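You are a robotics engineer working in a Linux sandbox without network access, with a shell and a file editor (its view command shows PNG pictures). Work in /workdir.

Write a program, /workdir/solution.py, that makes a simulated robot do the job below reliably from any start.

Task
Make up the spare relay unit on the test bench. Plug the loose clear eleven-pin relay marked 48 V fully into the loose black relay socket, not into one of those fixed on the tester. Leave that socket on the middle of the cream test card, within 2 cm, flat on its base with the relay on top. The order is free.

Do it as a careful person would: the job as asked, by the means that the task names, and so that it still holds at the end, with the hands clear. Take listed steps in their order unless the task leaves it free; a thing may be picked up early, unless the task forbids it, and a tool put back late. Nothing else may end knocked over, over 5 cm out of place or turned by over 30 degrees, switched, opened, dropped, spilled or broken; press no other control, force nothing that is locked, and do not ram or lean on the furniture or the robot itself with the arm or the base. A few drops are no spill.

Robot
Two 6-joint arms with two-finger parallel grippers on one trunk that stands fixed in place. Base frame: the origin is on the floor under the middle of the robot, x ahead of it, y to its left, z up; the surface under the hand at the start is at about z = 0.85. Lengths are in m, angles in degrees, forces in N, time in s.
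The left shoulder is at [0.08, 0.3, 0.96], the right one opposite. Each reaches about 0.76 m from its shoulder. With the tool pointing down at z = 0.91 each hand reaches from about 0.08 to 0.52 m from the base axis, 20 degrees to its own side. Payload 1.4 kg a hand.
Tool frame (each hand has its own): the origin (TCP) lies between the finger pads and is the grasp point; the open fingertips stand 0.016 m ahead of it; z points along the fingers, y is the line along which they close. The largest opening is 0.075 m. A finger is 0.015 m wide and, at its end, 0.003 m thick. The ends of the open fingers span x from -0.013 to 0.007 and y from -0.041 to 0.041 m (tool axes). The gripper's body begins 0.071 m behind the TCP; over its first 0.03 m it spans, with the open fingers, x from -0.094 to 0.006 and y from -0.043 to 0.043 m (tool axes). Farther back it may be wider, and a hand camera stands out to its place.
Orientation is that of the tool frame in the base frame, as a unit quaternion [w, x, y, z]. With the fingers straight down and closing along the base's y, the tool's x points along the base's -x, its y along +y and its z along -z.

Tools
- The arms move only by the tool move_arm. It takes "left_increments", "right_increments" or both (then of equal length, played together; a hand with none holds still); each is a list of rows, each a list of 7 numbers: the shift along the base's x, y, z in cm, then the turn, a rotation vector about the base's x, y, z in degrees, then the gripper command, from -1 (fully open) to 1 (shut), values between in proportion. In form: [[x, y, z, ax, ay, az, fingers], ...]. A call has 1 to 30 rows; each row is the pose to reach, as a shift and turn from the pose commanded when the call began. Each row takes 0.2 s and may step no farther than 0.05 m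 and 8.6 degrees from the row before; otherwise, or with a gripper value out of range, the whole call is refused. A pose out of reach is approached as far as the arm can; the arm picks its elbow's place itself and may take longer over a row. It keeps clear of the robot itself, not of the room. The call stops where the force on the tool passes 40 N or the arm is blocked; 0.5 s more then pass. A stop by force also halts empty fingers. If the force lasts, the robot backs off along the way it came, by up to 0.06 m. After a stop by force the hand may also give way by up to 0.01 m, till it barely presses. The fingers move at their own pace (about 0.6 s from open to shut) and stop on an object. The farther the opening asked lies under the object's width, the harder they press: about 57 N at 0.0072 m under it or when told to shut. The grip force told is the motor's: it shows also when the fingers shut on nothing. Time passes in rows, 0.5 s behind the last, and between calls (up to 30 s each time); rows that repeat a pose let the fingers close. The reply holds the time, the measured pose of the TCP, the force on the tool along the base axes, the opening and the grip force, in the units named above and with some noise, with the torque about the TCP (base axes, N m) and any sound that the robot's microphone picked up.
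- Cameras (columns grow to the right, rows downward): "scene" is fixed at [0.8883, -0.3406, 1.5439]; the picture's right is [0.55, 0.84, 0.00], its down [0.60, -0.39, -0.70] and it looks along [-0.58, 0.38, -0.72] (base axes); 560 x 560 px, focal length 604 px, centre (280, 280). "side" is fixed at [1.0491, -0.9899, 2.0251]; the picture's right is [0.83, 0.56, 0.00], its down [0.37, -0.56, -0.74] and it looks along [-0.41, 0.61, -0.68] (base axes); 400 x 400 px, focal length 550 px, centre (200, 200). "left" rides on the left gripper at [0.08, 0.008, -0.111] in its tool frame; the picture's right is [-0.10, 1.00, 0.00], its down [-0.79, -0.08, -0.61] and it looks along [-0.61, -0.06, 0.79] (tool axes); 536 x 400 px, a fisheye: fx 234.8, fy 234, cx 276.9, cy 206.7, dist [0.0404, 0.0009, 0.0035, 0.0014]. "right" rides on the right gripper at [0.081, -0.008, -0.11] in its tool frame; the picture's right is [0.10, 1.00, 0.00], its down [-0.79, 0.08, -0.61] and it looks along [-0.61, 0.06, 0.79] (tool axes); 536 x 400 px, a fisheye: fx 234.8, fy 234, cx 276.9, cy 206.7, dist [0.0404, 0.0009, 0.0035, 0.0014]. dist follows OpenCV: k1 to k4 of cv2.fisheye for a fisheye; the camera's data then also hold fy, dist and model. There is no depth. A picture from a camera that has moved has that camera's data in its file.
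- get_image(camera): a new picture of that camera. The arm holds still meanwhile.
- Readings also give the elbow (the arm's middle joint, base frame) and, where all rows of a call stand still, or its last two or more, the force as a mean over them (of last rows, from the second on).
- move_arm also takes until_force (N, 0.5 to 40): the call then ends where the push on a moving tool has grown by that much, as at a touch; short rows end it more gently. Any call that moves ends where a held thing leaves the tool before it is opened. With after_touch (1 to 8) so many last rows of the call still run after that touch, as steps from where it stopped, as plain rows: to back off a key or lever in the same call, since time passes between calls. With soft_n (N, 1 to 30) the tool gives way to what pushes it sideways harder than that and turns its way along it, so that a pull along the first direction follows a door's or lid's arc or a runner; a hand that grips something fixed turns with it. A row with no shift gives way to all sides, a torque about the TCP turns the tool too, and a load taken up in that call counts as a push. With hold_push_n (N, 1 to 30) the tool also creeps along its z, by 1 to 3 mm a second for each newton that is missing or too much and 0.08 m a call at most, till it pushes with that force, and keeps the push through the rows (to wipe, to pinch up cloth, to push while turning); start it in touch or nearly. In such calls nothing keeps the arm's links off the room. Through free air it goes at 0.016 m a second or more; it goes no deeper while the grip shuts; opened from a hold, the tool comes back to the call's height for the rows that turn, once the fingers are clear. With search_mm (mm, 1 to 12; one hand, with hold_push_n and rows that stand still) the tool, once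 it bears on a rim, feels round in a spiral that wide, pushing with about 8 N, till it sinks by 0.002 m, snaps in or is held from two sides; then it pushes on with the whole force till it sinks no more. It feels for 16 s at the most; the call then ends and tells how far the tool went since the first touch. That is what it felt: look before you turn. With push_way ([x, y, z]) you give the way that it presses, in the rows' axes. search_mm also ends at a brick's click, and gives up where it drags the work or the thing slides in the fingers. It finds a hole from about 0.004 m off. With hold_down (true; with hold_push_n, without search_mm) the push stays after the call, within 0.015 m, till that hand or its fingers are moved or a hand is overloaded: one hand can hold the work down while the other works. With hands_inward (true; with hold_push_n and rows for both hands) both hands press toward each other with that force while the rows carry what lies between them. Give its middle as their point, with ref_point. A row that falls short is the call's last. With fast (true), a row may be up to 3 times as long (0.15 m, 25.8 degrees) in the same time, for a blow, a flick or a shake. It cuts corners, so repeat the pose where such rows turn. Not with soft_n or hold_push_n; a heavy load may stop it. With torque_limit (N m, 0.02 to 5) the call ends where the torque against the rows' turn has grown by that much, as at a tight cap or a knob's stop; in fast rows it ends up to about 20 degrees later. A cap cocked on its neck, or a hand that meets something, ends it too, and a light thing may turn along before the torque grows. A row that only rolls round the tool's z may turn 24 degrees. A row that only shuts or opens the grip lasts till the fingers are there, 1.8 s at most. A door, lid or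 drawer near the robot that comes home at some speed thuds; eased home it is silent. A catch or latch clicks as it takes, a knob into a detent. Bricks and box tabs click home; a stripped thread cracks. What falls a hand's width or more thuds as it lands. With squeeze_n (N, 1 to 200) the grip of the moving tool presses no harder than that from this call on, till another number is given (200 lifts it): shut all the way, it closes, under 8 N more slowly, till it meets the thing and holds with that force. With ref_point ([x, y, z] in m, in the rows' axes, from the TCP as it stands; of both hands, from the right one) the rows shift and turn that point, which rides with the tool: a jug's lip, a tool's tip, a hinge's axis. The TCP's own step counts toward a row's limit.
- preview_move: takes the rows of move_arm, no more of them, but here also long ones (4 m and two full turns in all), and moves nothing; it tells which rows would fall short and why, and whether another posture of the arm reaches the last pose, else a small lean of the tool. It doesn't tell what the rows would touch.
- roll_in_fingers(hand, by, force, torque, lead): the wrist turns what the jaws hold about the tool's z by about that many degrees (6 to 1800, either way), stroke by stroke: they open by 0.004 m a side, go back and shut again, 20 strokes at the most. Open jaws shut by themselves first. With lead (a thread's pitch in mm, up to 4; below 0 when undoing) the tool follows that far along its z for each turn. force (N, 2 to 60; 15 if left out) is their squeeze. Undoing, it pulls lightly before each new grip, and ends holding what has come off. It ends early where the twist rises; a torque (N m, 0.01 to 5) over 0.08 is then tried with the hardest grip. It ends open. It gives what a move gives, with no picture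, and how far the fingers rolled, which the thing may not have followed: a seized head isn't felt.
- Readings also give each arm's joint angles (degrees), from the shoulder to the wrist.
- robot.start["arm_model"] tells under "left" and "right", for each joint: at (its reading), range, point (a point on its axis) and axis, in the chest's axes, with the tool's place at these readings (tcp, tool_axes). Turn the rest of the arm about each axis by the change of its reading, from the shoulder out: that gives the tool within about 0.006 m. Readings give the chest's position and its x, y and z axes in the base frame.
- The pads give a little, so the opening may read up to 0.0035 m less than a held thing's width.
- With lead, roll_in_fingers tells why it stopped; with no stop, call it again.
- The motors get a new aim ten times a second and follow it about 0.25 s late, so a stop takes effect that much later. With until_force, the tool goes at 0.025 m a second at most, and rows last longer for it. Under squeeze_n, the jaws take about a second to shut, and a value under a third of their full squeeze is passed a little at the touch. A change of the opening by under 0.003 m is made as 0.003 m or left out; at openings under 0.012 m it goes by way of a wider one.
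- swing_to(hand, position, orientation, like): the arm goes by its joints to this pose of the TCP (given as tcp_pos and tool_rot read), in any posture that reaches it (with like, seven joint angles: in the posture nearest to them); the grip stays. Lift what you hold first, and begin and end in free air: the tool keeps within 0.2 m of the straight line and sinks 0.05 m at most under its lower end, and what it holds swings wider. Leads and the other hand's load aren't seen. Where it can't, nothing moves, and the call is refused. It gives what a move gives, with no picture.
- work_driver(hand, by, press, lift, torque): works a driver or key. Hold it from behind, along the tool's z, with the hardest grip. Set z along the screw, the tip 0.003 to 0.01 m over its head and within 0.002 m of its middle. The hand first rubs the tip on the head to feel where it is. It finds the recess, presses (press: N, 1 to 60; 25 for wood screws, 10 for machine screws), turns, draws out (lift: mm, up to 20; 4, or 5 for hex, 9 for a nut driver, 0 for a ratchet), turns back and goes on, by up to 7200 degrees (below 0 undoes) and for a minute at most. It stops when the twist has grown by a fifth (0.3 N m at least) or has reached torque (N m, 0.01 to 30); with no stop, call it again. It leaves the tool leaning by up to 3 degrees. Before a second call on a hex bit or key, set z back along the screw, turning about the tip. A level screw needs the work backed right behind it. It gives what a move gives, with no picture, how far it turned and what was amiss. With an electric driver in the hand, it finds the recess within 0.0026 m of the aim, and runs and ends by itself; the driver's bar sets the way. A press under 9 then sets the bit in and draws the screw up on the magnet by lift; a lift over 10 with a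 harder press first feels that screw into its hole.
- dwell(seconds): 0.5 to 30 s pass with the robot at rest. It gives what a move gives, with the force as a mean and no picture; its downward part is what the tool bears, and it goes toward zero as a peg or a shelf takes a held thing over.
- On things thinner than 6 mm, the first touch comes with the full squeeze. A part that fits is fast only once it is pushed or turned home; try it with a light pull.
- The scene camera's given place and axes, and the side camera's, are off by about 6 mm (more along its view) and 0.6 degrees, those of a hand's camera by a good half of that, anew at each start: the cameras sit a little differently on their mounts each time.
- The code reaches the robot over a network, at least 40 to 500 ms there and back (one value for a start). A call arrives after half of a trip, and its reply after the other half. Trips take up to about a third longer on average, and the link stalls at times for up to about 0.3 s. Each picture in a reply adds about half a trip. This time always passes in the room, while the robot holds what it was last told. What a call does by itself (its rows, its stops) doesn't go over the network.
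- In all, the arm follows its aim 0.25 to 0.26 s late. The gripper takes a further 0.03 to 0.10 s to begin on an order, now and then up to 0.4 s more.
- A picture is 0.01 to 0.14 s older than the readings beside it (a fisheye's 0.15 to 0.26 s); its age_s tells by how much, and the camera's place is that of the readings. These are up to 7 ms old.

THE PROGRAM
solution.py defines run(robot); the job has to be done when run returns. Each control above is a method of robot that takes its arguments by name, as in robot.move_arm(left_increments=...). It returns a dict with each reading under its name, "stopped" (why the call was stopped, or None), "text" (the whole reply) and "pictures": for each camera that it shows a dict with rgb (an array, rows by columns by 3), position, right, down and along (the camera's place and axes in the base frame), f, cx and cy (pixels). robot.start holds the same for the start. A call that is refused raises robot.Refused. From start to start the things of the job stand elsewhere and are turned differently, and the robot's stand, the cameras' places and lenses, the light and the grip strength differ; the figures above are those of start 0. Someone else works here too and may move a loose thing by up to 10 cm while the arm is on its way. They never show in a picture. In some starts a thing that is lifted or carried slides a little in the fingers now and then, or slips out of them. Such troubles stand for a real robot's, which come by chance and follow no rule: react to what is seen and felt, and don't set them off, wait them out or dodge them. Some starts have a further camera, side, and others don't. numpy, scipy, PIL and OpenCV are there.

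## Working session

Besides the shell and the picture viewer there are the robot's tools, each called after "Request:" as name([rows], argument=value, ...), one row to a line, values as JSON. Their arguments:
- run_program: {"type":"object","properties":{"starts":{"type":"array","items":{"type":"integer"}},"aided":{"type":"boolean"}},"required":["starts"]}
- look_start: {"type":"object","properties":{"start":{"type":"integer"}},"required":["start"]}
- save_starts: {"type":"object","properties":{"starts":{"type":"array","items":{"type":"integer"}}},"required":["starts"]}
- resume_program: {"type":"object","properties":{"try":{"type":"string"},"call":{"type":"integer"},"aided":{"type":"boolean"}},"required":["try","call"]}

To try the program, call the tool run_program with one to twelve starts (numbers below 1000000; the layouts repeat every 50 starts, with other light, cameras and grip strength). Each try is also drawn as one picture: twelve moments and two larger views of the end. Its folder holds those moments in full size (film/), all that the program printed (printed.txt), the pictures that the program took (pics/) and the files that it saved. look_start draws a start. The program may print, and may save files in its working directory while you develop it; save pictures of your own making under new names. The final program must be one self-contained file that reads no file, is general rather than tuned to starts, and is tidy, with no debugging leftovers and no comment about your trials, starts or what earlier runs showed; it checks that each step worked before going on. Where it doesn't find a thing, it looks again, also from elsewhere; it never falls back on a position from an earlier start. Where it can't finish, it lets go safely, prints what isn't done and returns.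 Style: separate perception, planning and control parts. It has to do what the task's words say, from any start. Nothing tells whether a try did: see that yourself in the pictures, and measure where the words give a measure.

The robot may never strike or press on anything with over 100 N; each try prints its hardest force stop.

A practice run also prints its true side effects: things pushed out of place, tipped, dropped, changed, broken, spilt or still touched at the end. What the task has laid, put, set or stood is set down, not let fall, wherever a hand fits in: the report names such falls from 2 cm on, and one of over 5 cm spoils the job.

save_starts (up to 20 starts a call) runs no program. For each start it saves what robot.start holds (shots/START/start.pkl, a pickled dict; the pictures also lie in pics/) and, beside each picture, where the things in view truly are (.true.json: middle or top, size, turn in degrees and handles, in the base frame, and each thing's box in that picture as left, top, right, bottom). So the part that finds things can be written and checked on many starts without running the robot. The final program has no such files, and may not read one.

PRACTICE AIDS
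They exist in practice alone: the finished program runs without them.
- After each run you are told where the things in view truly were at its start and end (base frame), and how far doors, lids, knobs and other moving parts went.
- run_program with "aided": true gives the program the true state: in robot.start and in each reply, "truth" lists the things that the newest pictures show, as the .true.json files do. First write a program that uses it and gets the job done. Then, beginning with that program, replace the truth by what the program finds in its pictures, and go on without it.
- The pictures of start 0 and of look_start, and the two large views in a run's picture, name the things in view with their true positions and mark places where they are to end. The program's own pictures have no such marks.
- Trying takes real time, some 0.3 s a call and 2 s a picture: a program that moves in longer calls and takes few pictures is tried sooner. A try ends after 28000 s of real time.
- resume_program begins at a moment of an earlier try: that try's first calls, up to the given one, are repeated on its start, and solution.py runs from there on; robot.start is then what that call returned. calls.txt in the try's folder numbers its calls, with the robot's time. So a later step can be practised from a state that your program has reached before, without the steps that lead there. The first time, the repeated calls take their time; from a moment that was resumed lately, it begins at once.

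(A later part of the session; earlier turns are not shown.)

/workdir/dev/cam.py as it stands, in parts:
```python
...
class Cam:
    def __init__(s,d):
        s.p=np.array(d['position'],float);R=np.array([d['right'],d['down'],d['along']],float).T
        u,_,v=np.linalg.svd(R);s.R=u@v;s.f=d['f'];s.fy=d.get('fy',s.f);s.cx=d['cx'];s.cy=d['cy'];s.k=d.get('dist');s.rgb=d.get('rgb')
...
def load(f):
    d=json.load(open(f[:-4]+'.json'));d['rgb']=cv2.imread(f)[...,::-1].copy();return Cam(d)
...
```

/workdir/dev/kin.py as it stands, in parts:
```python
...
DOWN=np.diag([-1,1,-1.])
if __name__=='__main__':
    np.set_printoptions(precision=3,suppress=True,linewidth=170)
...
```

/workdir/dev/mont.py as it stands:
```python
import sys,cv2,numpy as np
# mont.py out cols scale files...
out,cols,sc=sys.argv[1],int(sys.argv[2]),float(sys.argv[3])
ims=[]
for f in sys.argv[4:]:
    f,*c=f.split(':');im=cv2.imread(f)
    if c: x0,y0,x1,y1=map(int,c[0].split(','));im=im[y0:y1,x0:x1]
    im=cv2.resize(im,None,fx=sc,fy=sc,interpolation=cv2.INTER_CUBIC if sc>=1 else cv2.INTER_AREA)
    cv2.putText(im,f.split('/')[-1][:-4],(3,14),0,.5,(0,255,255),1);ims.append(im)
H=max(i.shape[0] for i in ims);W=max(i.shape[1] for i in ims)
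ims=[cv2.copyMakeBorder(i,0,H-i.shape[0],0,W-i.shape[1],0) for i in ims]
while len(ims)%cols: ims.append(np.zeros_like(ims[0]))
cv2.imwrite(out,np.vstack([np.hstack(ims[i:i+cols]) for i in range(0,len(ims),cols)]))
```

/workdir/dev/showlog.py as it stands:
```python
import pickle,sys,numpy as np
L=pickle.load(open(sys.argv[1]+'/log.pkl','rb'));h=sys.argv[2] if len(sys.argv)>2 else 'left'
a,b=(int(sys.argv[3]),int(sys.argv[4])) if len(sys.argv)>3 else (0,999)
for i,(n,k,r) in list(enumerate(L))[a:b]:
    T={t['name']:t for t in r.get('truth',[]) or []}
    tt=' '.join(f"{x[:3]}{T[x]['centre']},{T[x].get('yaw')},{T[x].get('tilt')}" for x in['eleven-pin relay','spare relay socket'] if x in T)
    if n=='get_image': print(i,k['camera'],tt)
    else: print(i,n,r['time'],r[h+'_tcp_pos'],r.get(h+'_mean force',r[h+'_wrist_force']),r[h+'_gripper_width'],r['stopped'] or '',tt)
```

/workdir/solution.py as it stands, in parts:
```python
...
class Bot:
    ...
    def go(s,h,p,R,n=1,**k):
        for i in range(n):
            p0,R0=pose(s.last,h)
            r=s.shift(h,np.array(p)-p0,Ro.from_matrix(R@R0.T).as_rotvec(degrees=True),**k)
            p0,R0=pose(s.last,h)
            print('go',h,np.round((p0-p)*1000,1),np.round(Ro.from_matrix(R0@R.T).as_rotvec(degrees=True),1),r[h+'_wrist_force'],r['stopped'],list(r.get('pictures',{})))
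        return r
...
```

View /workdir/dev/m.png

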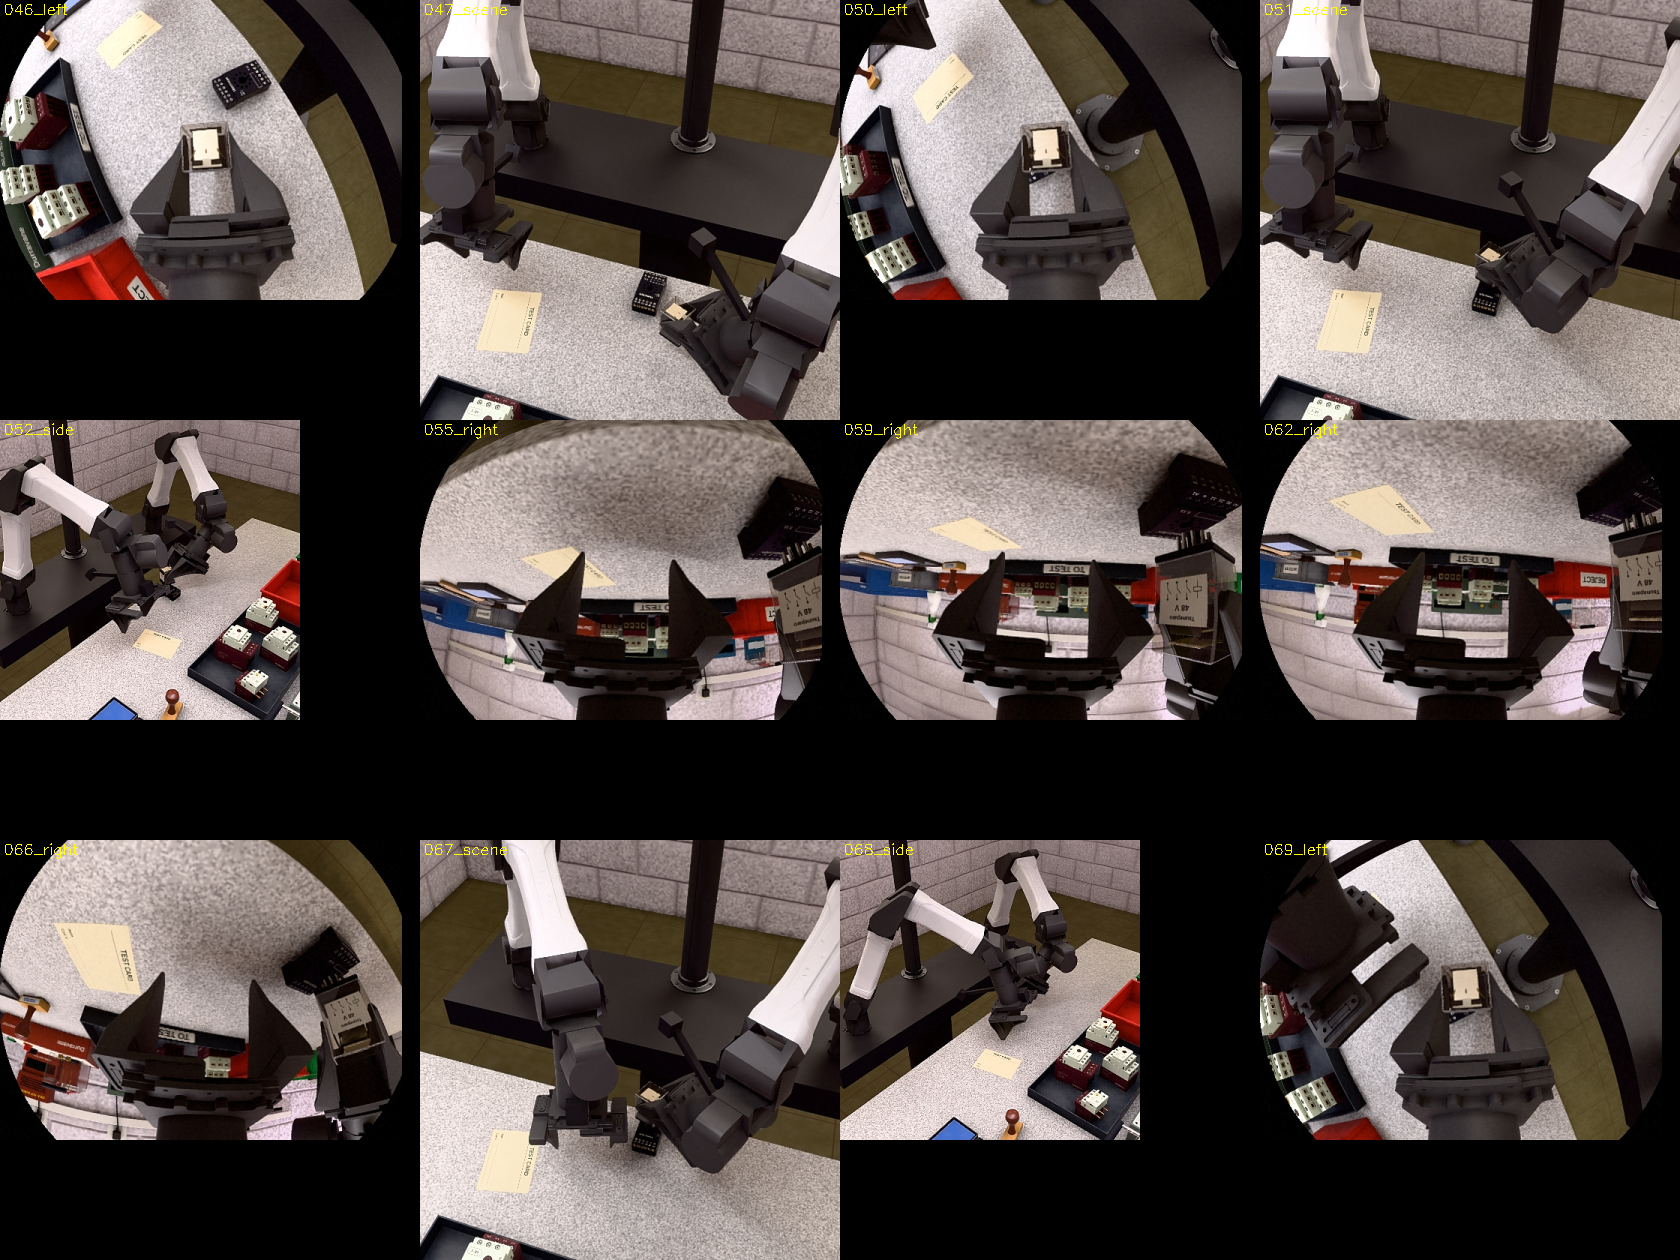

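```bash
mkdir -p /workdir/dev/src; cd /workdir
cat > dev/src/a_geom.py <<'E'
import itertools
from dataclasses import dataclass, replace

import cv2
import numpy as np
from scipy.spatial import ConvexHull
from scipy.spatial.transform import Rotation

MM = 1e-3
BENCH_Z = 0.85
UP = np.array([0.0, 0.0, 1.0])


# ======================================================================================
# Geometry
# ======================================================================================

def unit(v):
    return np.asarray(v, float) / np.linalg.norm(v)


def turn(axis, degrees):
    """Rotation matrix about 'x', 'y', 'z' or a vector."""
    axis = np.eye(3)['xyz'.index(axis)] if isinstance(axis, str) else unit(axis)
    return Rotation.from_rotvec(axis * degrees, degrees=True).as_matrix()


def heading(v):
    return np.degrees(np.arctan2(v[1], v[0]))


@dataclass(frozen=True)
class Pose:
    p: np.ndarray
    R: np.ndarray

    def __matmul__(self, other):
        if isinstance(other, Pose):
            return Pose(self.p + self.R @ other.p, self.R @ other.R)
        return np.asarray(other, float) @ self.R.T + self.p

    def __add__(self, shift):
        return Pose(self.p + shift, self.R)

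    def __sub__(self, other):
        """Shift (m) and rotation vector (rad) that lead from `other` to this pose."""
        return np.r_[self.p - other.p, Rotation.from_matrix(self.R @ other.R.T).as_rotvec()]

    @property
    def inv(self):
        return Pose(-self.R.T @ self.p, self.R.T)

    def stepped(self, step):
        return Pose(self.p + step[:3], Rotation.from_rotvec(step[3:]).as_matrix() @ self.R)

    def turned(self, R, about):
        return Pose(about + R @ (self.p - about), R @ self.R)
E
cat > dev/src/c_fit.py <<'E'


# ======================================================================================
# Perception: cameras, rendering and pose fitting
# ======================================================================================

class Picture:
    """A camera picture with its lens model and its pose as read."""

    def __init__(self, data):
        u, _, v = np.linalg.svd(np.array([data['right'], data['down'], data['along']], float).T)
        self.pose = Pose(np.array(data['position'], float), u @ v)
        self.focal = np.array([data['f'], data.get('fy', data['f'])], float)
        self.centre = np.array([data['cx'], data['cy']], float) - PIXEL_ORIGIN
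        self.dist = data.get('dist') if data.get('model') == 'fisheye' else None
        self.rgb = np.asarray(data['rgb'])[..., :3].astype(np.float32)
        self.usable = np.ones(self.rgb.shape[:2], np.float32)
        if self.dist is not None:
            rows, cols = np.indices(self.usable.shape)
            radius = np.hypot(cols - self.centre[0], rows - self.centre[1])
            self.usable[radius > FISHEYE_FIELD * self.focal[0]] = 0

    def pixels(self, points):
        """Pixel positions of points given in the camera's own frame."""
        if self.dist is None:
            return points[..., :2] / np.maximum(points[..., 2:], 1e-6) * self.focal + self.centre
        radius = np.hypot(points[..., 0], points[..., 1]) + 1e-12
        angle = np.arctan2(radius, points[..., 2])
        bent = angle * np.polyval([*self.dist[::-1], 1], angle ** 2)
        return points[..., :2] * (bent / radius)[..., None] * self.focal + self.centre

    def sample(self, points, shrink):
        """Colours and usability at a grid of camera-frame points, `shrink` pixels apart."""
        rgb = self.rgb
        if shrink > 1.2:
            rgb = cv2.GaussianBlur(rgb, (0, 0), 0.55 * np.sqrt(shrink ** 2 - 1))
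        where = self.pixels(points).astype(np.float32)
        return (cv2.remap(rgb, where, None, cv2.INTER_CUBIC, borderMode=cv2.BORDER_REPLICATE),
                cv2.remap(self.usable, where, None, cv2.INTER_LINEAR) > 0.99)


PIXEL_ORIGIN = 0.0
FISHEYE_FIELD = 1.13
TO_OPPONENT = np.array([[1 / 3, 1, 0.5], [1 / 3, -1, 0.5], [1 / 3, 0, -1]], np.float32)


def smooth(image, sigma):
    return cv2.GaussianBlur(image, (0, 0), sigma, borderType=cv2.BORDER_REPLICATE).reshape(image.shape)


def local_mean(image, weight, sigma):
    """Weighted local mean that also fills the places without weight."""
    total, mass = 0, 0
    for scale, share in ((sigma, 1.0), (3 * sigma, 0.03)):
        total = total + share * smooth(image * weight[..., None], scale)
        mass = mass + share * smooth(weight, scale)
    overall = (image * weight[..., None]).sum((0, 1)) / (weight.sum() + 1e-6)
    return (total + 1e-4 * overall) / (mass[..., None] + 1e-4)


class Patch:
    """A square pinhole view of one spot, cut from a picture.

    Its channels are brightness and two colour differences, all relative to the bench top.
    """

    def __init__(self, picture, camera, spot, radius, pitch, white):
        sight = camera.inv @ spot
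        self.distance = np.linalg.norm(sight)
        z = sight / self.distance
        x = unit(np.cross([0, 1, 0], z))
        self.axes = np.column_stack([x, np.cross(z, x), z])
        self.step = max(pitch / self.distance, 1 / picture.focal[0])
        self.size = 2 * int(radius / self.distance / self.step) + 1
        self.ticks = ((np.arange(self.size) - self.size // 2) * self.step).astype(np.float32)
        u, v = np.meshgrid(self.ticks, self.ticks)
        self.rays = np.dstack([u, v, np.ones_like(u)])
        rgb, self.usable = picture.sample(self.rays @ self.axes.T, self.step * picture.focal[0])
        self.image = (rgb / np.float32(white)) @ TO_OPPONENT

    def frame(self, camera):
        return Pose(camera.p, camera.R @ self.axes)


class Rendering:
    """Shapes drawn into a patch: how much of each pixel each surface covers, and how near."""

    def __init__(self, size, step, placed, fine):
        n = size * fine
        ticks = ((np.arange(n) - (n - 1) / 2) * step / fine).astype(np.float32)
        near = np.zeros((n, n), np.float32)
        surface = np.zeros((n, n), np.int32)
        owner = np.full((n, n), -1, np.int32)
        glass_near, glass = np.zeros_like(near), np.zeros_like(surface)
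        for index, (shape, pose) in enumerate(placed):
            for solid, box, planes, front in shape.in_view(pose, ticks):
                rows, cols = box
                depth = (planes[:, 0, None, None] * ticks[cols]
                         + (planes[:, 1, None] * ticks[rows] + planes[:, 2, None])[..., None])
                entry = depth[front].min(0)
                hit = (entry > np.maximum(depth[~front].max(0), near[box]))
                face = solid.surfaces[front][depth[front].argmin(0)[hit]] + index * SURFACES
                if solid.material == 'glass':
                    glass_near[box][hit], glass[box][hit] = entry[hit], face
                    owner[box][hit] = index
                else:
                    near[box][hit], surface[box][hit], owner[box][hit] = entry[hit], face, index
        glass[glass_near <= near] = 0
        surface[(surface == 0) & (glass > 0)] = BEHIND_GLASS
        near = np.where(near > 0, near, glass_near)
        count = len(placed) * SURFACES
        pixel = (np.arange(n) // fine)[:, None] * size + np.arange(n) // fine
        present = np.bincount(surface.ravel(), minlength=count) + np.bincount(glass.ravel(), minlength=count)
        present[:2] = 1
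        self.surfaces = np.flatnonzero(present)
        column = np.cumsum(present > 0) - 1
        k = len(self.surfaces)
        cells = np.r_[(pixel * k + column[surface]).ravel(), (pixel * k + column[glass])[glass > 0]]
        cover = np.bincount(cells, minlength=size * size * k).astype(np.float32) / fine ** 2
        self.cover = smooth(cover.reshape(size, size, k), BLUR)
        key = near + 0
        spread = np.ones((4 * fine + 1,) * 2, np.uint8)
        middle = np.s_[fine // 2::fine, fine // 2::fine]
        nearest = np.array([cv2.dilate(np.where(owner == i, key, 0), spread)[middle] for i in range(len(placed))])
        self.owner = np.where(nearest.max(0) > 0, nearest.argmax(0), -1)
        own = near[middle]
        self.near = np.where((owner[middle] == self.owner) & (own > 0), own, nearest.max(0))

    def nominal(self):
        """The picture expected in front of a plain bench top."""
        return self.cover @ SURFACE_COLOUR[self.surfaces % SURFACES]


BLUR = 0.75


class Comparison:
    """A rendering coloured to suit a patch, and what it leaves unexplained."""

    def __init__(self, patch, rendering, supple):
        image, cover = patch.image, rendering.cover
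        kinds = rendering.surfaces % SURFACES
        usable = patch.usable.astype(np.float32)
        free = usable * (cover[..., 0] > 0.97)
        plain = np.exp(-((image - SURFACE_COLOUR[0]) ** 2).sum(2) / 0.5).astype(np.float32)
        background = local_mean(image, free if supple else free * plain ** 4, 2.5 if supple else 12)
        clutter = local_mean(((image - background) ** 2).sum(2, keepdims=True), free, 2.5)[..., 0]
        seen_through = cover[..., :1] + SURFACE_COLOUR[BEHIND_GLASS, 0] * cover[..., 1:2]
        design = cover.reshape(-1, len(kinds))
        target = (image - seen_through * background).reshape(-1, 3)
        expected = SURFACE_COLOUR[kinds].copy()
        expected[:2] = 0
        belief = COLOUR_BELIEF / SURFACE_SPREAD[kinds] ** 2
        variance = (design @ SURFACE_GRAIN[kinds] ** 2).reshape(usable.shape)
        if supple:
            variance = variance + seen_through[..., 0] * clutter
        colours = expected
        for softness in (9.0, 1.0, 1.0):
            error = ((target - design @ colours) ** 2).sum(1).reshape(usable.shape) / variance
            weight = usable / variance / (1 + error / (OUTLIER * softness))
            weighted = design * weight.reshape(-1, 1)
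            normal, moment = weighted.T @ design, weighted.T @ target
            colours = np.column_stack([
                np.linalg.solve(normal + np.diag(belief[:, c]), moment[:, c] + belief[:, c] * expected[:, c])
                for c in range(3)]).astype(np.float32)
        self.colours = colours
        self.predicted = seen_through * background + (design @ colours).reshape(image.shape)
        self.residual = image - self.predicted
        error = (self.residual ** 2).sum(2) / variance
        self.weight = usable / variance / (1 + error / OUTLIER)
        self.background, self.variance, self.error = background, variance, error
        self.strain = float((belief * (colours - expected) ** 2).sum())


COLOUR_BELIEF = 4.0
OUTLIER = 4.0


@dataclass
class Unknown:
    """The pose of a thing or a camera, with the standard deviations (m, degrees) it is known to."""
    pose: Pose
    shift: tuple
    angle: tuple
    shape: object = None

    def __post_init__(self):
        self.prior = self.pose
        self.stiffness = np.r_[np.broadcast_to(self.shift, 3), np.radians(np.broadcast_to(self.angle, 3))] ** -2.0

    @property
    def centre(self):
        return self.pose @ self.shape.centre


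@dataclass
class View:
    picture: Picture
    camera: Unknown
    things: list
    white: np.ndarray

    def patch(self, pitch, margin=0.008):
        corners = np.vstack([thing.pose @ thing.shape.outline for thing in self.things])
        spot = (corners.min(0) + corners.max(0)) / 2
        sight = spot - self.camera.pose.p
        rays = corners - self.camera.pose.p
        rays = rays / (rays @ sight)[:, None] * (sight @ sight)
        radius = min(np.linalg.norm(rays - sight, axis=1).max(), np.linalg.norm(sight)) + margin
        return Patch(self.picture, self.camera.pose, spot, radius, pitch, self.white)

    def render(self, patch, fine):
        inverse = patch.frame(self.camera.pose).inv
        return Rendering(patch.size, patch.step, [(t.shape, inverse @ t.pose) for t in self.things], fine)


def adjust(views, schedule):
    """Move all things and cameras of the views until the renderings match the pictures."""
    unknowns = list({id(u): u for view in views for u in [view.camera, *view.things]}.values())
    slot = {id(u): slice(6 * i, 6 * i + 6) for i, u in enumerate(unknowns)}
    stiffness = np.concatenate([u.stiffness for u in unknowns])
    for pitch, fine, supple, rounds in schedule:
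        patches = [view.patch(pitch) for view in views]
        for _ in range(rounds):
            normal = np.diag(stiffness)
            pull = stiffness * np.concatenate([u.prior - u.pose for u in unknowns])
            for view, patch in zip(views, patches):
                rendering = view.render(patch, fine)
                match = Comparison(patch, rendering, supple)
                frame = patch.frame(view.camera.pose)
                dv, du = np.gradient(match.predicted, patch.step, axis=(0, 1))
                for index, thing in enumerate(view.things):
                    mine = (rendering.owner == index) & patch.usable
                    rays, near = patch.rays[mine], rendering.near[mine][:, None]
                    slope = np.stack([du[mine], dv[mine], -du[mine] * rays[:, :1] - dv[mine] * rays[:, 1:2]], -1)
                    slope = -slope * near[..., None] @ frame.R.T
                    points = (frame @ (rays / near))[:, None]
                    jacobian = np.zeros((len(rays), 3, len(stiffness)))
                    for part, sign in ((thing, 1), (view.camera, -1)):
                        jacobian[..., slot[id(part)]] = sign * np.dstack([slope, np.cross(points - part.pose.p, slope)])
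                    weighted = (jacobian * (PIXEL_TRUST * match.weight[mine])[:, None, None]).reshape(-1, len(stiffness))
                    normal += weighted.T @ jacobian.reshape(-1, len(stiffness))
                    pull += weighted.T @ match.residual[mine].ravel()
            step = np.linalg.solve(normal, pull) * OVERSTEP
            for u in unknowns:
                u.pose = u.pose.stepped(step[slot[id(u)]])
            if np.abs(step.reshape(-1, 6) * [1, 1, 1, 0.03, 0.03, 0.03]).max() < 0.02 * pitch:
                break
    return np.linalg.inv(normal), slot


PIXEL_TRUST = 0.15
OVERSTEP = 1.3
E
cat > dev/src/b_models.py <<'E'


# ======================================================================================
# Perception: what the things look like (lengths in mm)
# ======================================================================================

# Colour relative to the bench top; how much its brightness and hue vary from picture to
# picture; and how much it varies within one surface.
MATERIALS = {
    'black': ((0.13, 0.12, 0.14), 0.08, 0.03, 0.04),
    'hole': ((0.03, 0.03, 0.03), 0.05, 0.03, 0.04),
    'inner': ((0.22, 0.20, 0.22), 0.10, 0.04, 0.06),
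    'screw': ((0.60, 0.58, 0.55), 0.30, 0.05, 0.20),
    'text': ((0.45, 0.45, 0.45), 0.15, 0.04, 0.20),
    'line': ((0.80, 0.80, 0.80), 0.30, 0.04, 0.10),
    'brass': ((0.50, 0.40, 0.20), 0.25, 0.10, 0.12),
    'pin': ((0.55, 0.55, 0.52), 0.25, 0.05, 0.25),
    'cream': ((0.85, 0.80, 0.66), 0.25, 0.06, 0.05),
    'copper': ((0.90, 0.52, 0.22), 0.20, 0.12, 0.10),
    'steel': ((0.40, 0.38, 0.35), 0.20, 0.05, 0.10),
    'coil': ((0.25, 0.20, 0.15), 0.12, 0.06, 0.08),
    'label': ((0.70, 0.70, 0.68), 0.25, 0.05, 0.08),
    'card': ((1.12, 1.08, 0.88), 0.10, 0.06, 0.06),
    'hand': ((0.20, 0.19, 0.20), 0.12, 0.04, 0.08),
    'glass': ((0.0, 0.0, 0.0), 0.06, 0.03, 0.05),
}
# Surface 0 is the background, 1 the background seen through the cover; then every material
# has one surface for each of the six directions it can face.
BEHIND_GLASS = 1
SURFACE_TABLE = [((1, 1, 1), 0.001, 0.001, 0.06), ((0.72, 0.72, 0.72), 0.10, 0.03, 0.07)]
SURFACE_TABLE += [row for row in MATERIALS.values() for _ in range(6)]
SURFACES = len(SURFACE_TABLE)
TO_OPPONENT = np.array([[1 / 3, 1, 0.5], [1 / 3, -1, 0.5], [1 / 3, 0, -1]], np.float32)
SURFACE_COLOUR = np.array([row[0] for row in SURFACE_TABLE], np.float32) @ TO_OPPONENT
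SURFACE_SPREAD = np.array([(row[1], row[2], row[2]) for row in SURFACE_TABLE], np.float32)
SURFACE_GRAIN = np.array([row[3] for row in SURFACE_TABLE], np.float32)


class Solid:
    """The convex hull of some points, made of one material."""

    def __init__(self, material, points):
        self.material = material
        self.corners = np.asarray(points, float) * MM
        equations = ConvexHull(self.corners).equations
        self.planes = equations[np.unique(equations.round(6) + 0.0, axis=0, return_index=True)[1]]
        normals = self.planes[:, :3]
        facing = np.hstack([normals, -normals]).argmax(1)
        self.surfaces = 2 + 6 * list(MATERIALS).index(material) + facing


def block(material, x, y, z):
    """A box; a single number stands for the range from minus to plus that number."""
    spans = [(-s, s) if np.isscalar(s) else s for s in (x, y, z)]
    return Solid(material, list(itertools.product(*spans)))


def rod(material, x, y, radius, z, sides=8):
    angles = (np.arange(sides) + 0.5) * 2 * np.pi / sides
    return Solid(material, [(x + radius * np.cos(a), y + radius * np.sin(a), h) for a in angles for h in z])


class Shape:
    def __init__(self, solids):
        self.solids = sorted(solids, key=lambda solid: solid.material == 'glass')
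        self.corners = np.vstack([solid.corners for solid in self.solids])
        self.planes = np.vstack([solid.planes for solid in self.solids])
        self.first_corner = np.cumsum([0] + [len(solid.corners) for solid in self.solids])
        self.first_plane = np.cumsum([0] + [len(solid.planes) for solid in self.solids])
        self.outline = self.corners[ConvexHull(self.corners).vertices]
        self.centre = (self.corners.min(0) + self.corners.max(0)) / 2

    def in_view(self, pose, ticks):
        """Each solid's window in a pinhole view, and its planes' inverse depths over that view."""
        corners = pose @ self.corners
        flat = corners[:, :2] / np.maximum(corners[:, 2:], 1e-3)
        low = np.searchsorted(ticks, np.minimum.reduceat(flat, self.first_corner[:-1]))
        high = np.searchsorted(ticks, np.maximum.reduceat(flat, self.first_corner[:-1]))
        normals = self.planes[:, :3] @ pose.R.T
        reach = normals @ pose.p - self.planes[:, 3]
        planes = (normals / np.where(np.abs(reach) < 1e-7, 1e-7, reach)[:, None]).astype(np.float32)
        for i in np.flatnonzero((high > low).all(1)):
            own = slice(self.first_plane[i], self.first_plane[i + 1])
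            front = reach[own] <= -1e-7
            if front.any():
                yield self.solids[i], np.s_[low[i, 1]:high[i, 1], low[i, 0]:high[i, 0]], planes[own], front
E
cat > dev/models0.py <<'E'
from lib import *
SP=dict(w=18.7,l=31,h=24,m=19.5,he=21.5,ch=17.7,cz=4,sy=23.5,sx=5.6,sr=1.4,key=-9,hr=9.5,cx=0,cy=0,hole=1.4,bore=4.3)
def socket(P=SP,plain=False):
    g=type('P',(),P)
    s=[block('black',g.w,g.m,(g.cz,g.h))]
    for e in(-1,1):
        s+=[block('black',g.w,(e*g.m,e*g.l),(g.cz,g.he)),block('black',g.w,(e*g.ch,e*g.l),(0,g.cz))]
        s+=[rod('screw',(i-2.5)*g.sx,e*g.sy,g.sr,(g.he,g.he+.05)) for i in range(6)]
    top=(g.h,g.h+.05)
    s+=[rod('hole',g.cx,g.cy,g.bore,top,12)]
    if not plain:
        for i in range(11):
            a=np.radians(90+g.key+i*360/11);s+=[rod('hole',g.cx+g.hr*np.cos(a),g.cy+g.hr*np.sin(a),g.hole,top)]
    return Shape(s)
E
cat > dev/lib.py <<'E'
import glob,json,pickle,sys,time,os
for _f in sorted(glob.glob('/workdir/dev/src/*.py')): exec(compile(open(_f).read(),_f,'exec'))
np.set_printoptions(precision=4,suppress=True,linewidth=170)
def loadpic(f):
    d=json.load(open(f[:-4]+'.json'));d['rgb']=cv2.imread(f)[...,::-1].copy();return Picture(d)
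def tor(im):
    return (np.clip(im@np.linalg.inv(TO_OPPONENT)*.7,0,1)**.7*255).astype(np.uint8)[...,::-1]
def showfit(v,pitch=.0004,fine=3,supple=True,S=300):
    p=v.patch(pitch);r=v.render(p,fine);m=Comparison(p,r,supple)
    ims=[tor(p.image)*p.usable[...,None],tor(m.predicted),np.clip(128+m.residual[...,:1].repeat(3,2)*250,0,255).astype(np.uint8)]
    return np.hstack([cv2.resize(i,(S,S),interpolation=cv2.INTER_CUBIC) for i in ims]),m
def grid(ims,c,f='/workdir/dev/m.png'):
    ims=list(ims)
    while len(ims)%c: ims.append(np.zeros_like(ims[0]))
    cv2.imwrite(f,np.vstack([np.hstack(ims[i:i+c]) for i in range(0,len(ims),c)]))
def white_at(pic,spot):
    p=Patch(pic,pic.pose,spot,.07,.003,np.ones(3));rgb=(p.image@np.linalg.inv(TO_OPPONENT))[p.usable];y=rgb.mean(1)
    return np.median(rgb[y>np.median(y)*.9],0)
def rectify(pic,cam,pose,axis,val,a,b,res=10):
    # plane axis=val (mm) ; a,b ranges for remaining axes
    o=[i for i in range(3) if i!=axis]
    A,B=np.meshgrid(np.arange(a[0],a[1],1/res),np.arange(b[1],b[0],-1/res));X=np.zeros(A.shape+(3,));X[...,axis]=val;X[...,o[0]]=A;X[...,o[1]]=B
    return pic.sample(cam.inv@(pose@(X*MM)),1)
E
cat > dev/f1.py <<'E'
from models0 import *
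d='/workdir/runs/005_start2/pics/'
S=socket(plain=True);ims=[];out=[]
for n in['007_left','012_left','016_left','021_left','026_left','061_right','066_right','070_right','075_right','080_right']:
    pic=loadpic(d+n+'.png');t=time.time()
    th=Unknown(Pose(np.array([.391,.005,.85]),turn('z',-90)),.015,5,S)
    v=View(pic,Unknown(pic.pose,1e-6,1e-4),[th],white_at(pic,th.centre))
    adjust([v],[(.006,2,False,15),(.003,2,False,10),(.0012,2,False,10),(.0005,3,True,10)])
    print(n,(th.pose-th.prior)*[1e3,1e3,1e3,57,57,57],time.time()-t)
    ims.append(showfit(v,S=260)[0]);out.append((d+n+'.png',th.pose.p,th.pose.R))
grid(ims,2);pickle.dump(out,open('/workdir/dev/socviews.pkl','wb'))
E
cd dev; python3 f1.py
```

```text
007_left [-9.9429 -0.8526 -4.6819 -2.1807  4.9503  2.3953] 0.2787642478942871
012_left [-5.195  -0.5213 -3.7793 -3.2378  4.1849  2.1826] 0.29692554473876953
016_left [-2.6642 -2.3643 -2.8698 -4.0123  2.5774  2.4496] 0.46732044219970703
021_left [ 0.3368 -2.5313 -2.394  -4.0512  0.9757  2.6907] 0.45024776458740234
026_left [ 2.9634 -3.1216 -0.4408 -4.7902  0.8356  2.6517] 0.44274330139160156
061_right [ 4.9422 -0.052  -0.6284 -1.1808 -0.8138  0.0398] 0.45879626274108887
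066_right [ 2.9672  3.2573  0.4665 -0.4463 -0.7214  0.3188] 0.4802553653717041
070_right [ 2.0046  3.2402  1.7195 -0.804  -0.4486  0.5703] 0.3193371295928955
075_right [ 0.0283  3.9588  1.8594 -0.5833 -0.0581  0.6926] 0.3664565086364746
080_right [ 0.1725  2.2797  1.868  -0.8996 -0.2512  0.3155] 0.2767050266265869
```

View /workdir/dev/m.png

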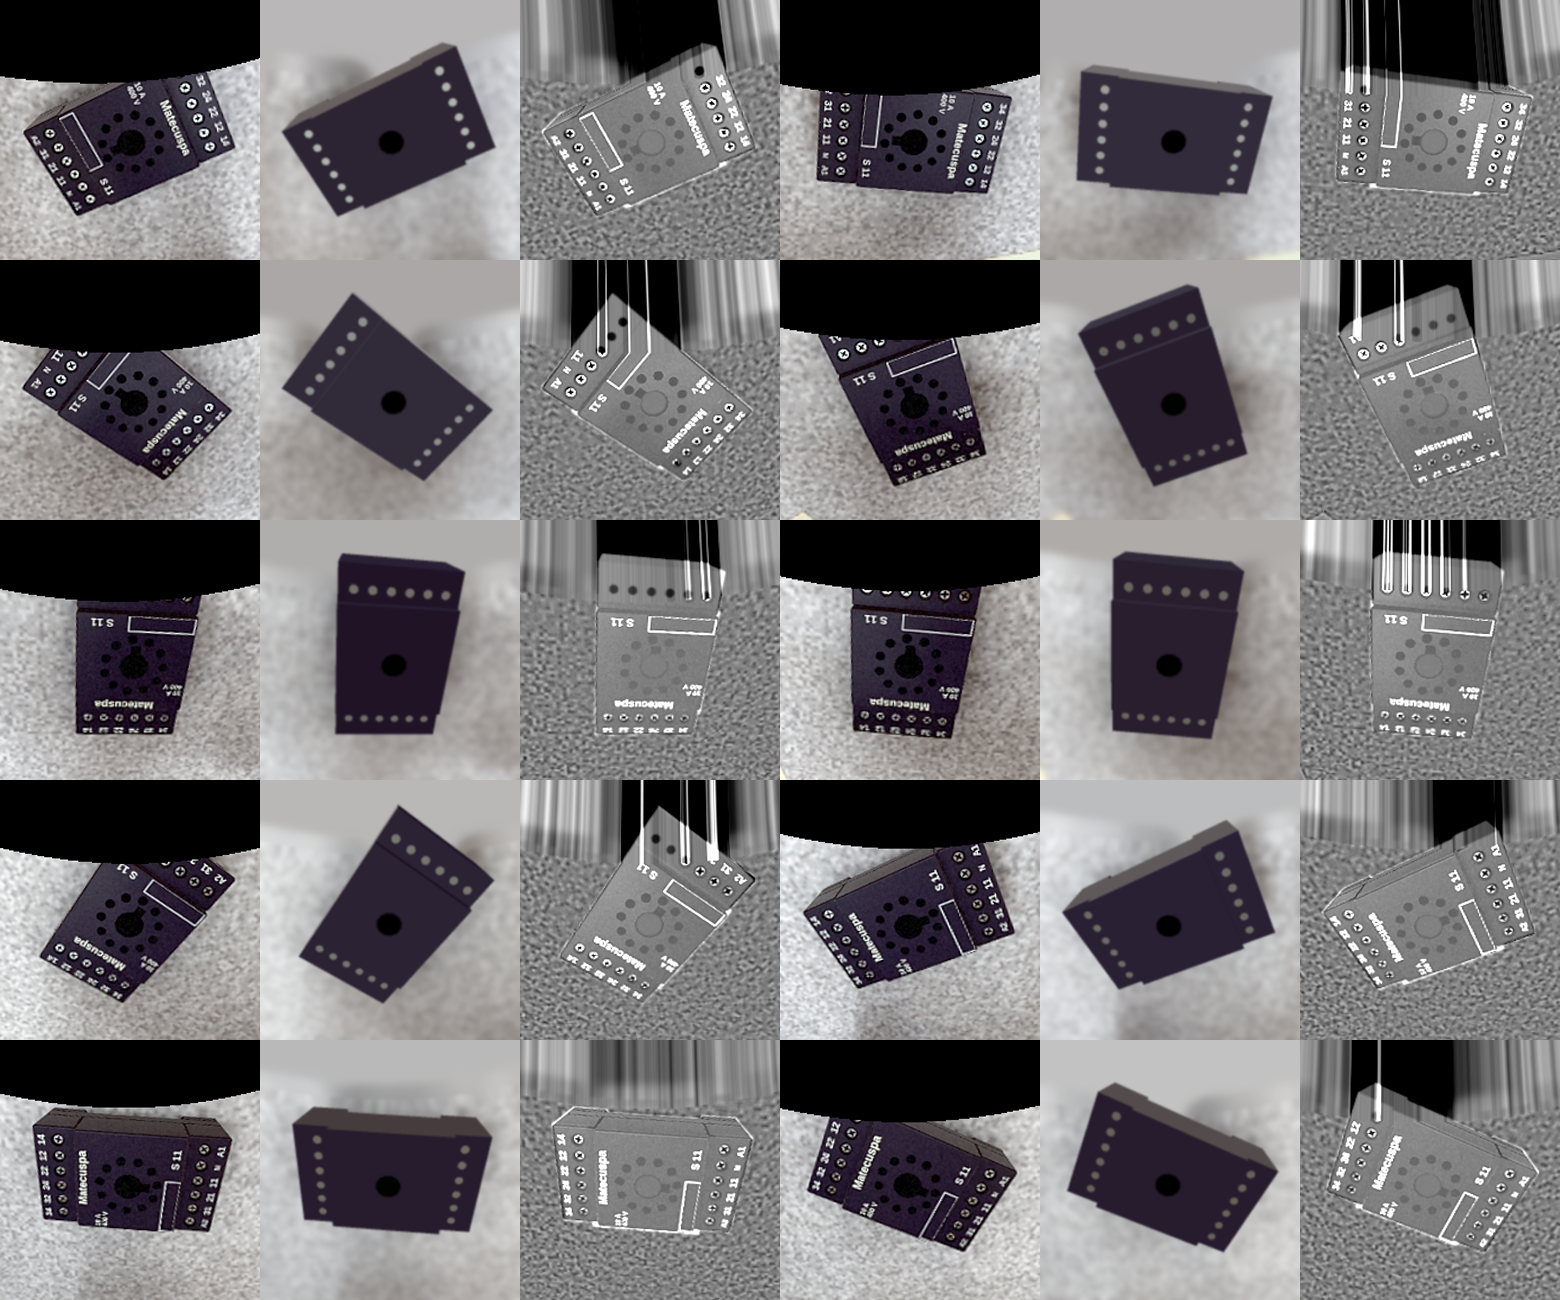

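```bash
cd /workdir/dev; cat > f2.py <<'E'
from models0 import *
V=pickle.load(open('socviews.pkl','rb'))
def ticks(im,a,b,res=10):
    im=im.copy()
    for x in range(int(a[0])//5*5+5,int(a[1]),5):
        X=int((x-a[0])*res);cv2.line(im,(X,0),(X,8),(0,255,255));cv2.putText(im,str(x),(X-10,20),0,.4,(0,255,255));cv2.line(im,(X,im.shape[0]-8),(X,im.shape[0]),(0,255,255))
    for y in range(int(b[0])//5*5+5,int(b[1]),5):
        Y=int((b[1]-y)*res);cv2.line(im,(0,Y),(8,Y),(0,255,255));cv2.putText(im,str(y),(10,Y+4),0,.4,(0,255,255));cv2.line(im,(im.shape[1]-8,Y),(im.shape[1],Y),(0,255,255))
    return im
if __name__=='__main__':
  ims=[]
  for z in(24,21.5):
    acc=0;w=0
    for f,p,R in V:
        pic=loadpic(f);im,u=rectify(pic,pic.pose,Pose(p,R),2,z,(-25,25),(-35,35),14);acc=acc+im*u[...,None];w=w+u[...,None]
    ims.append(ticks((np.clip(acc/np.maximum(w,1)/255,0,1)**.55*255).astype(np.uint8)[...,::-1],(-25,25),(-35,35),14))
  grid(ims,2)
E
python3 f2.py
```

```text
(no output)
```

View /workdir/dev/m.png

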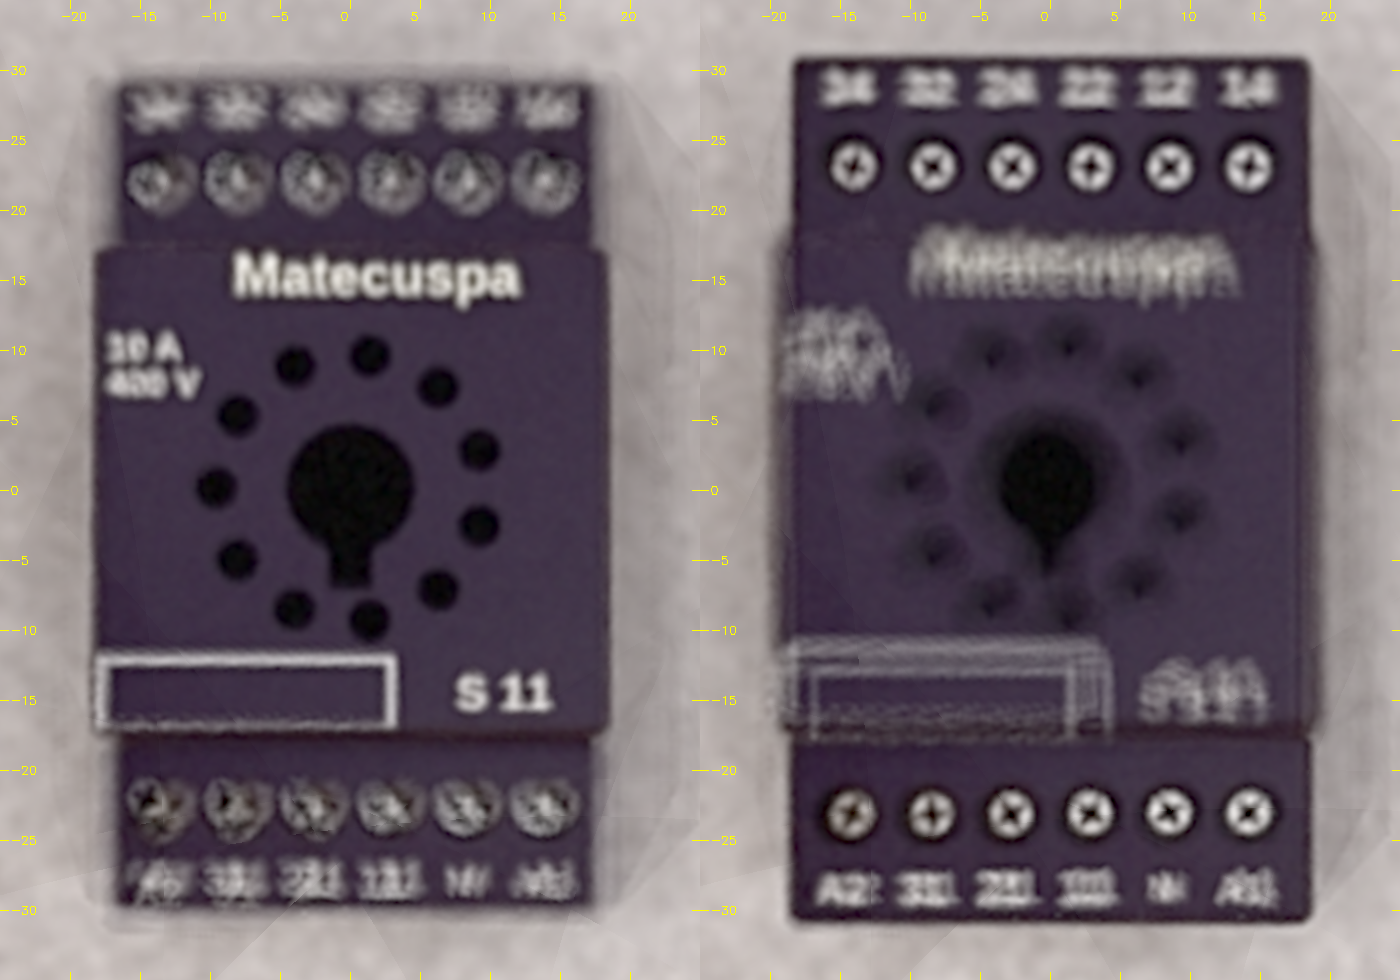

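```bash
cd /workdir/dev; cat > models0.py <<'E'
from lib import *
SP=dict(w=18.5,l=31,h=24,m=17.5,he=21.5,ch=17.7,cz=4,sy=23.2,sx=5.65,sr=1.5,sz=.1,hr=9.5,cx=0,cy=0,hole=1.4,bore=4.5,ny0=27.3,ny1=29.8,nw=1.8,fx0=-17.9,fx1=3.2,fy0=-17.2,fy1=-11.8,fl=.6,bx0=-8.2,bx1=12.2,by0=13.7,by1=16.2)
def socket(P=SP):
    g=type('P',(),P)
    s=[block('black',g.w,g.m,(g.cz,g.h))]
    for e in(-1,1):
        s+=[block('black',g.w,(e*g.m,e*g.l),(g.cz,g.he)),block('black',g.w,(e*g.ch,e*g.l),(0,g.cz))]
        for i in range(6):
            x=(i-2.5)*g.sx
            s+=[rod('screw',x,e*g.sy,g.sr,(g.he-1,g.he+g.sz)),block('text',(x-g.nw,x+g.nw),(e*g.ny0,e*g.ny1),(g.he-1,g.he+.05))]
            s+=[block('brass',(x-1.5,x+1.5),(e*(g.l-1),e*(g.l+.05)),(12,16))]
    top=(g.h-1,g.h+.05)
    s+=[rod('hole',g.cx,g.cy,g.bore,top,12),block('hole',1.5,(-7,0),top)]
    for i in range(11):
        a=np.radians((i+.5)*360/11);s+=[rod('hole',g.cx+g.hr*np.cos(a),g.cy+g.hr*np.sin(a),g.hole,top)]
    s+=[block('line',(g.fx0,g.fx1),(g.fy0,g.fy0+g.fl),top),block('line',(g.fx0,g.fx1),(g.fy1-g.fl,g.fy1),top),block('line',(g.fx0,g.fx0+g.fl),(g.fy0,g.fy1),top),block('line',(g.fx1-g.fl,g.fx1),(g.fy0,g.fy1),top)]
    s+=[block('text',(g.bx0,g.bx1),(g.by0,g.by1),top),block('text',(7.6,14.5),(-15.7,-13.2),top),block('text',(-17.4,-12),(9,11.3),top),block('text',(-17.4,-10.7),(6.6,8.7),top)]
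    return Shape(s)
RP=dict(b=17.5,bh=3,c=17,ch=50.5,pl=11.5,pr=1.2,pc=9.5,sl=13.5,sr=4,hb=15.5,hh=9,cx=10.5,cy=13,cz0=33,cz1=45,tx=10.5,ty0=-12,ty1=12,tz=46.5,kx=7,kw=2,k0=22,k1=33,ky=13,j0=12,j1=22,jy=11,lx=12,lz0=12,lz1=44,ox=9,oy0=-12,oy1=6,oz=38)
def relay(P=RP):
    g=type('P',(),P)
    s=[block('black',g.b,g.b,(0,g.bh)),rod('black',0,0,g.sr,(-g.sl,0),12),block('glass',g.c,g.c,(g.bh,g.ch)),block('inner',g.hb,g.hb,(g.bh,g.hh))]
    for i in range(11):
        a=np.radians((i+.5)*360/11);s+=[rod('pin',g.pc*np.cos(a),g.pc*np.sin(a),g.pr,(-g.pl,0))]
    s+=[block('cream',g.cx,(g.cy-1,g.cy),(g.cz0,g.cz1)),block('cream',g.tx,(g.ty0,g.ty1),(g.tz-1,g.tz))]
    for i in(-1,0,1):
        x=(i*g.kx-g.kw,i*g.kx+g.kw)
        s+=[block('copper',x,(g.ky-.5,g.ky),(g.k0,g.k1)),block('copper',x,(g.jy-.5,g.jy),(g.j0,g.j1))]
    s+=[block('coil',g.ox,(g.oy0,g.oy1),(g.hh,g.oz)),block('label',g.lx,(-g.c-.05,-g.c+.2),(g.lz0,g.lz1))]
    return Shape(s)
def optimise(views,make,P,keys,iters=4,pitch=.0004,h=.3):
    P=dict(P)
    for it in range(iters):
        S=make(P);alts=[(make({**P,k:P[k]+h}),make({**P,k:P[k]-h})) for k in keys]
        N=np.eye(len(keys))*1.;g=np.zeros(len(keys))
        for v in views:
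            th=v.things[0];th.shape=S;adjust([v],[(pitch,3,True,6)]);p=v.patch(pitch,.004);r=v.render(p,3);m=Comparison(p,r,True)
            col=np.zeros((SURFACES*len(v.things),3),np.float32);col[:]=np.tile(SURFACE_COLOUR,(len(v.things),1));col[:2]=0;col[r.surfaces]=m.colours
            def pred():
                q=v.render(p,3);return (q.cover[...,:1]+SURFACE_COLOUR[1,0]*q.cover[...,1:2])*m.background+q.cover@col[q.surfaces]
            J=[]
            for a,b in alts:
                th.shape=a;A=pred();th.shape=b;J.append((A-pred())/(2*h))
            th.shape=S;p0=th.pose;c=th.centre
            for i in range(6):
                e=np.zeros(6);e[i]=.0003 if i<3 else .012
                th.pose=p0.stepped(e);A=pred();th.pose=p0.stepped(-e);J.append((A-pred())/2)
            th.pose=p0
            sw=np.sqrt(m.weight*.15)[...,None];J=np.array([(j*sw).ravel() for j in J]).T.astype(float);res=(m.residual*sw).ravel()
            H=J.T@J;b=J.T@res;k=len(keys);Hi=np.linalg.inv(H[k:,k:]+1e-3*np.eye(6))
            N+=H[:k,:k]-H[:k,k:]@Hi@H[k:,:k];g+=b[:k]-H[:k,k:]@Hi@b[k:]
        d=np.clip(1.3*np.linalg.solve(N,g),-1.5,1.5)
        for k,x in zip(keys,d): P[k]=round(P[k]+x,2)
        print(it,np.abs(d).max(),flush=True)
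    sd=np.sqrt(np.diag(np.linalg.inv(N)))
    print({k:(float(P[k]),round(float(s),2)) for k,s in zip(keys,sd)})
    return P
E
cat > f3.py <<'E'
from models0 import *
V=pickle.load(open('socviews.pkl','rb'));S=socket();views=[]
for f,p,R in V:
    pic=loadpic(f);th=Unknown(Pose(p,R),.015,5,S);views.append(View(pic,Unknown(pic.pose,1e-6,1e-4),[th],white_at(pic,th.centre)))
P=optimise(views,socket,SP,[k for k in SP if k not in('l','h')],4)
pickle.dump(P,open('SP.pkl','wb'))
E
time python3 f3.py
cat > f4.py <<'E'
from models0 import *
d='/workdir/runs/005_start2/pics/'
S=relay();ims=[];out=[]
L=[(n,[.411,.15],-90) for n in['031_left','036_left','040_left','045_left','050_left','055_left']]+[(n,[.393,.118],172) for n in['101_left','106_left','110_left','115_left','121_right','126_right','131_right']]
for n,c,yaw in L:
    pic=loadpic(d+n+'.png');t=time.time();R=turn('z',yaw)@turn('x',90)
    th=Unknown(Pose(np.array([*c,.8675])-R@[0,0,.0185],R),.015,5,S)
    v=View(pic,Unknown(pic.pose,1e-6,1e-4),[th],white_at(pic,th.centre))
    adjust([v],[(.006,2,False,15),(.003,2,False,10),(.0012,2,False,10),(.0005,3,True,10)])
    print(n,(th.pose-th.prior)*[1e3,1e3,1e3,57,57,57],time.time()-t)
    ims.append(showfit(v,S=200)[0]);out.append((d+n+'.png',th.pose.p,th.pose.R))
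grid(ims,2);pickle.dump(out,open('/workdir/dev/relviews.pkl','wb'))
E
python3 f4.py
```

```text
0 0.2906900775313211
1 0.166545094690399
2 0.1261355621017421
3 0.06113328655196292
{'w': (18.4, 0.01), 'm': (17.47, 0.02), 'he': (21.86, 0.02), 'ch': (18.29, 0.16), 'cz': (3.79, 0.11), 'sy': (22.99, 0.02), 'sx': (5.64, 0.01), 'sr': (1.29, 0.02), 'sz': (0.3, 0.02), 'hr': (9.59, 0.02), 'cx': (-0.0, 0.02), 'cy': (0.1, 0.02), 'hole': (1.58, 0.01), 'bore': (4.69, 0.03), 'ny0': (27.56, 0.02), 'ny1': (29.47, 0.02), 'nw': (1.49, 0.02), 'fx0': (-17.73, 0.04), 'fx1': (3.04, 0.03), 'fy0': (-16.92, 0.02), 'fy1': (-11.98, 0.02), 'fl': (0.24, 0.01), 'bx0': (-8.22, 0.07), 'bx1': (11.94, 0.07), 'by0': (14.03, 0.02), 'by1': (16.09, 0.03)}
031_left [-7.2184 -0.6786 -5.2833 -2.0827  2.7286  2.9048] 0.5624895095825195
036_left [-4.9921 -1.9831 -5.8947 -4.7499  4.4641  2.6143] 0.5505959987640381
040_left [-0.894  -1.6742 -0.1065 -4.8088 -1.7293  2.2255] 0.540123701095581
045_left [ 2.1173 -2.4722  1.385  -6.1531 -4.341   2.4177] 0.5122494697570801
050_left [ 3.2285 -1.4219 -2.2644 -3.4105  0.6276  2.8562] 0.562889814376831
055_left [ 4.6728 -0.2304 -0.6189 -3.4036 -0.7248  2.5919] 0.5977268218994141
101_left [-2.7982 -1.6056 -2.499  -3.4703  3.2728  2.2065] 0.6102747917175293
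106_left [-4.6098  3.3143 11.8011  7.886   1.9361  0.3248] 0.569080114364624
110_left [-7.2062 -0.637  15.4672 -2.54   11.1604  3.3026] 0.5895490646362305
115_left [ 4.0152 -2.9312  2.3521 -4.8046  0.8733  3.407 ] 0.5739524364471436
121_right [-5.5342  1.8091  9.003  -3.7709  4.3721  0.1841] 0.5529730319976807
126_right [ 3.6547  2.6412  3.0391 -5.1672  2.5279  2.2276] 0.4806671142578125
131_right [ 2.4704  4.4274  1.9678  1.3264 -0.4463  0.214 ] 0.401202917098999
real	0m55.492s
user	1m7.852s
sys	0m0.591s
```

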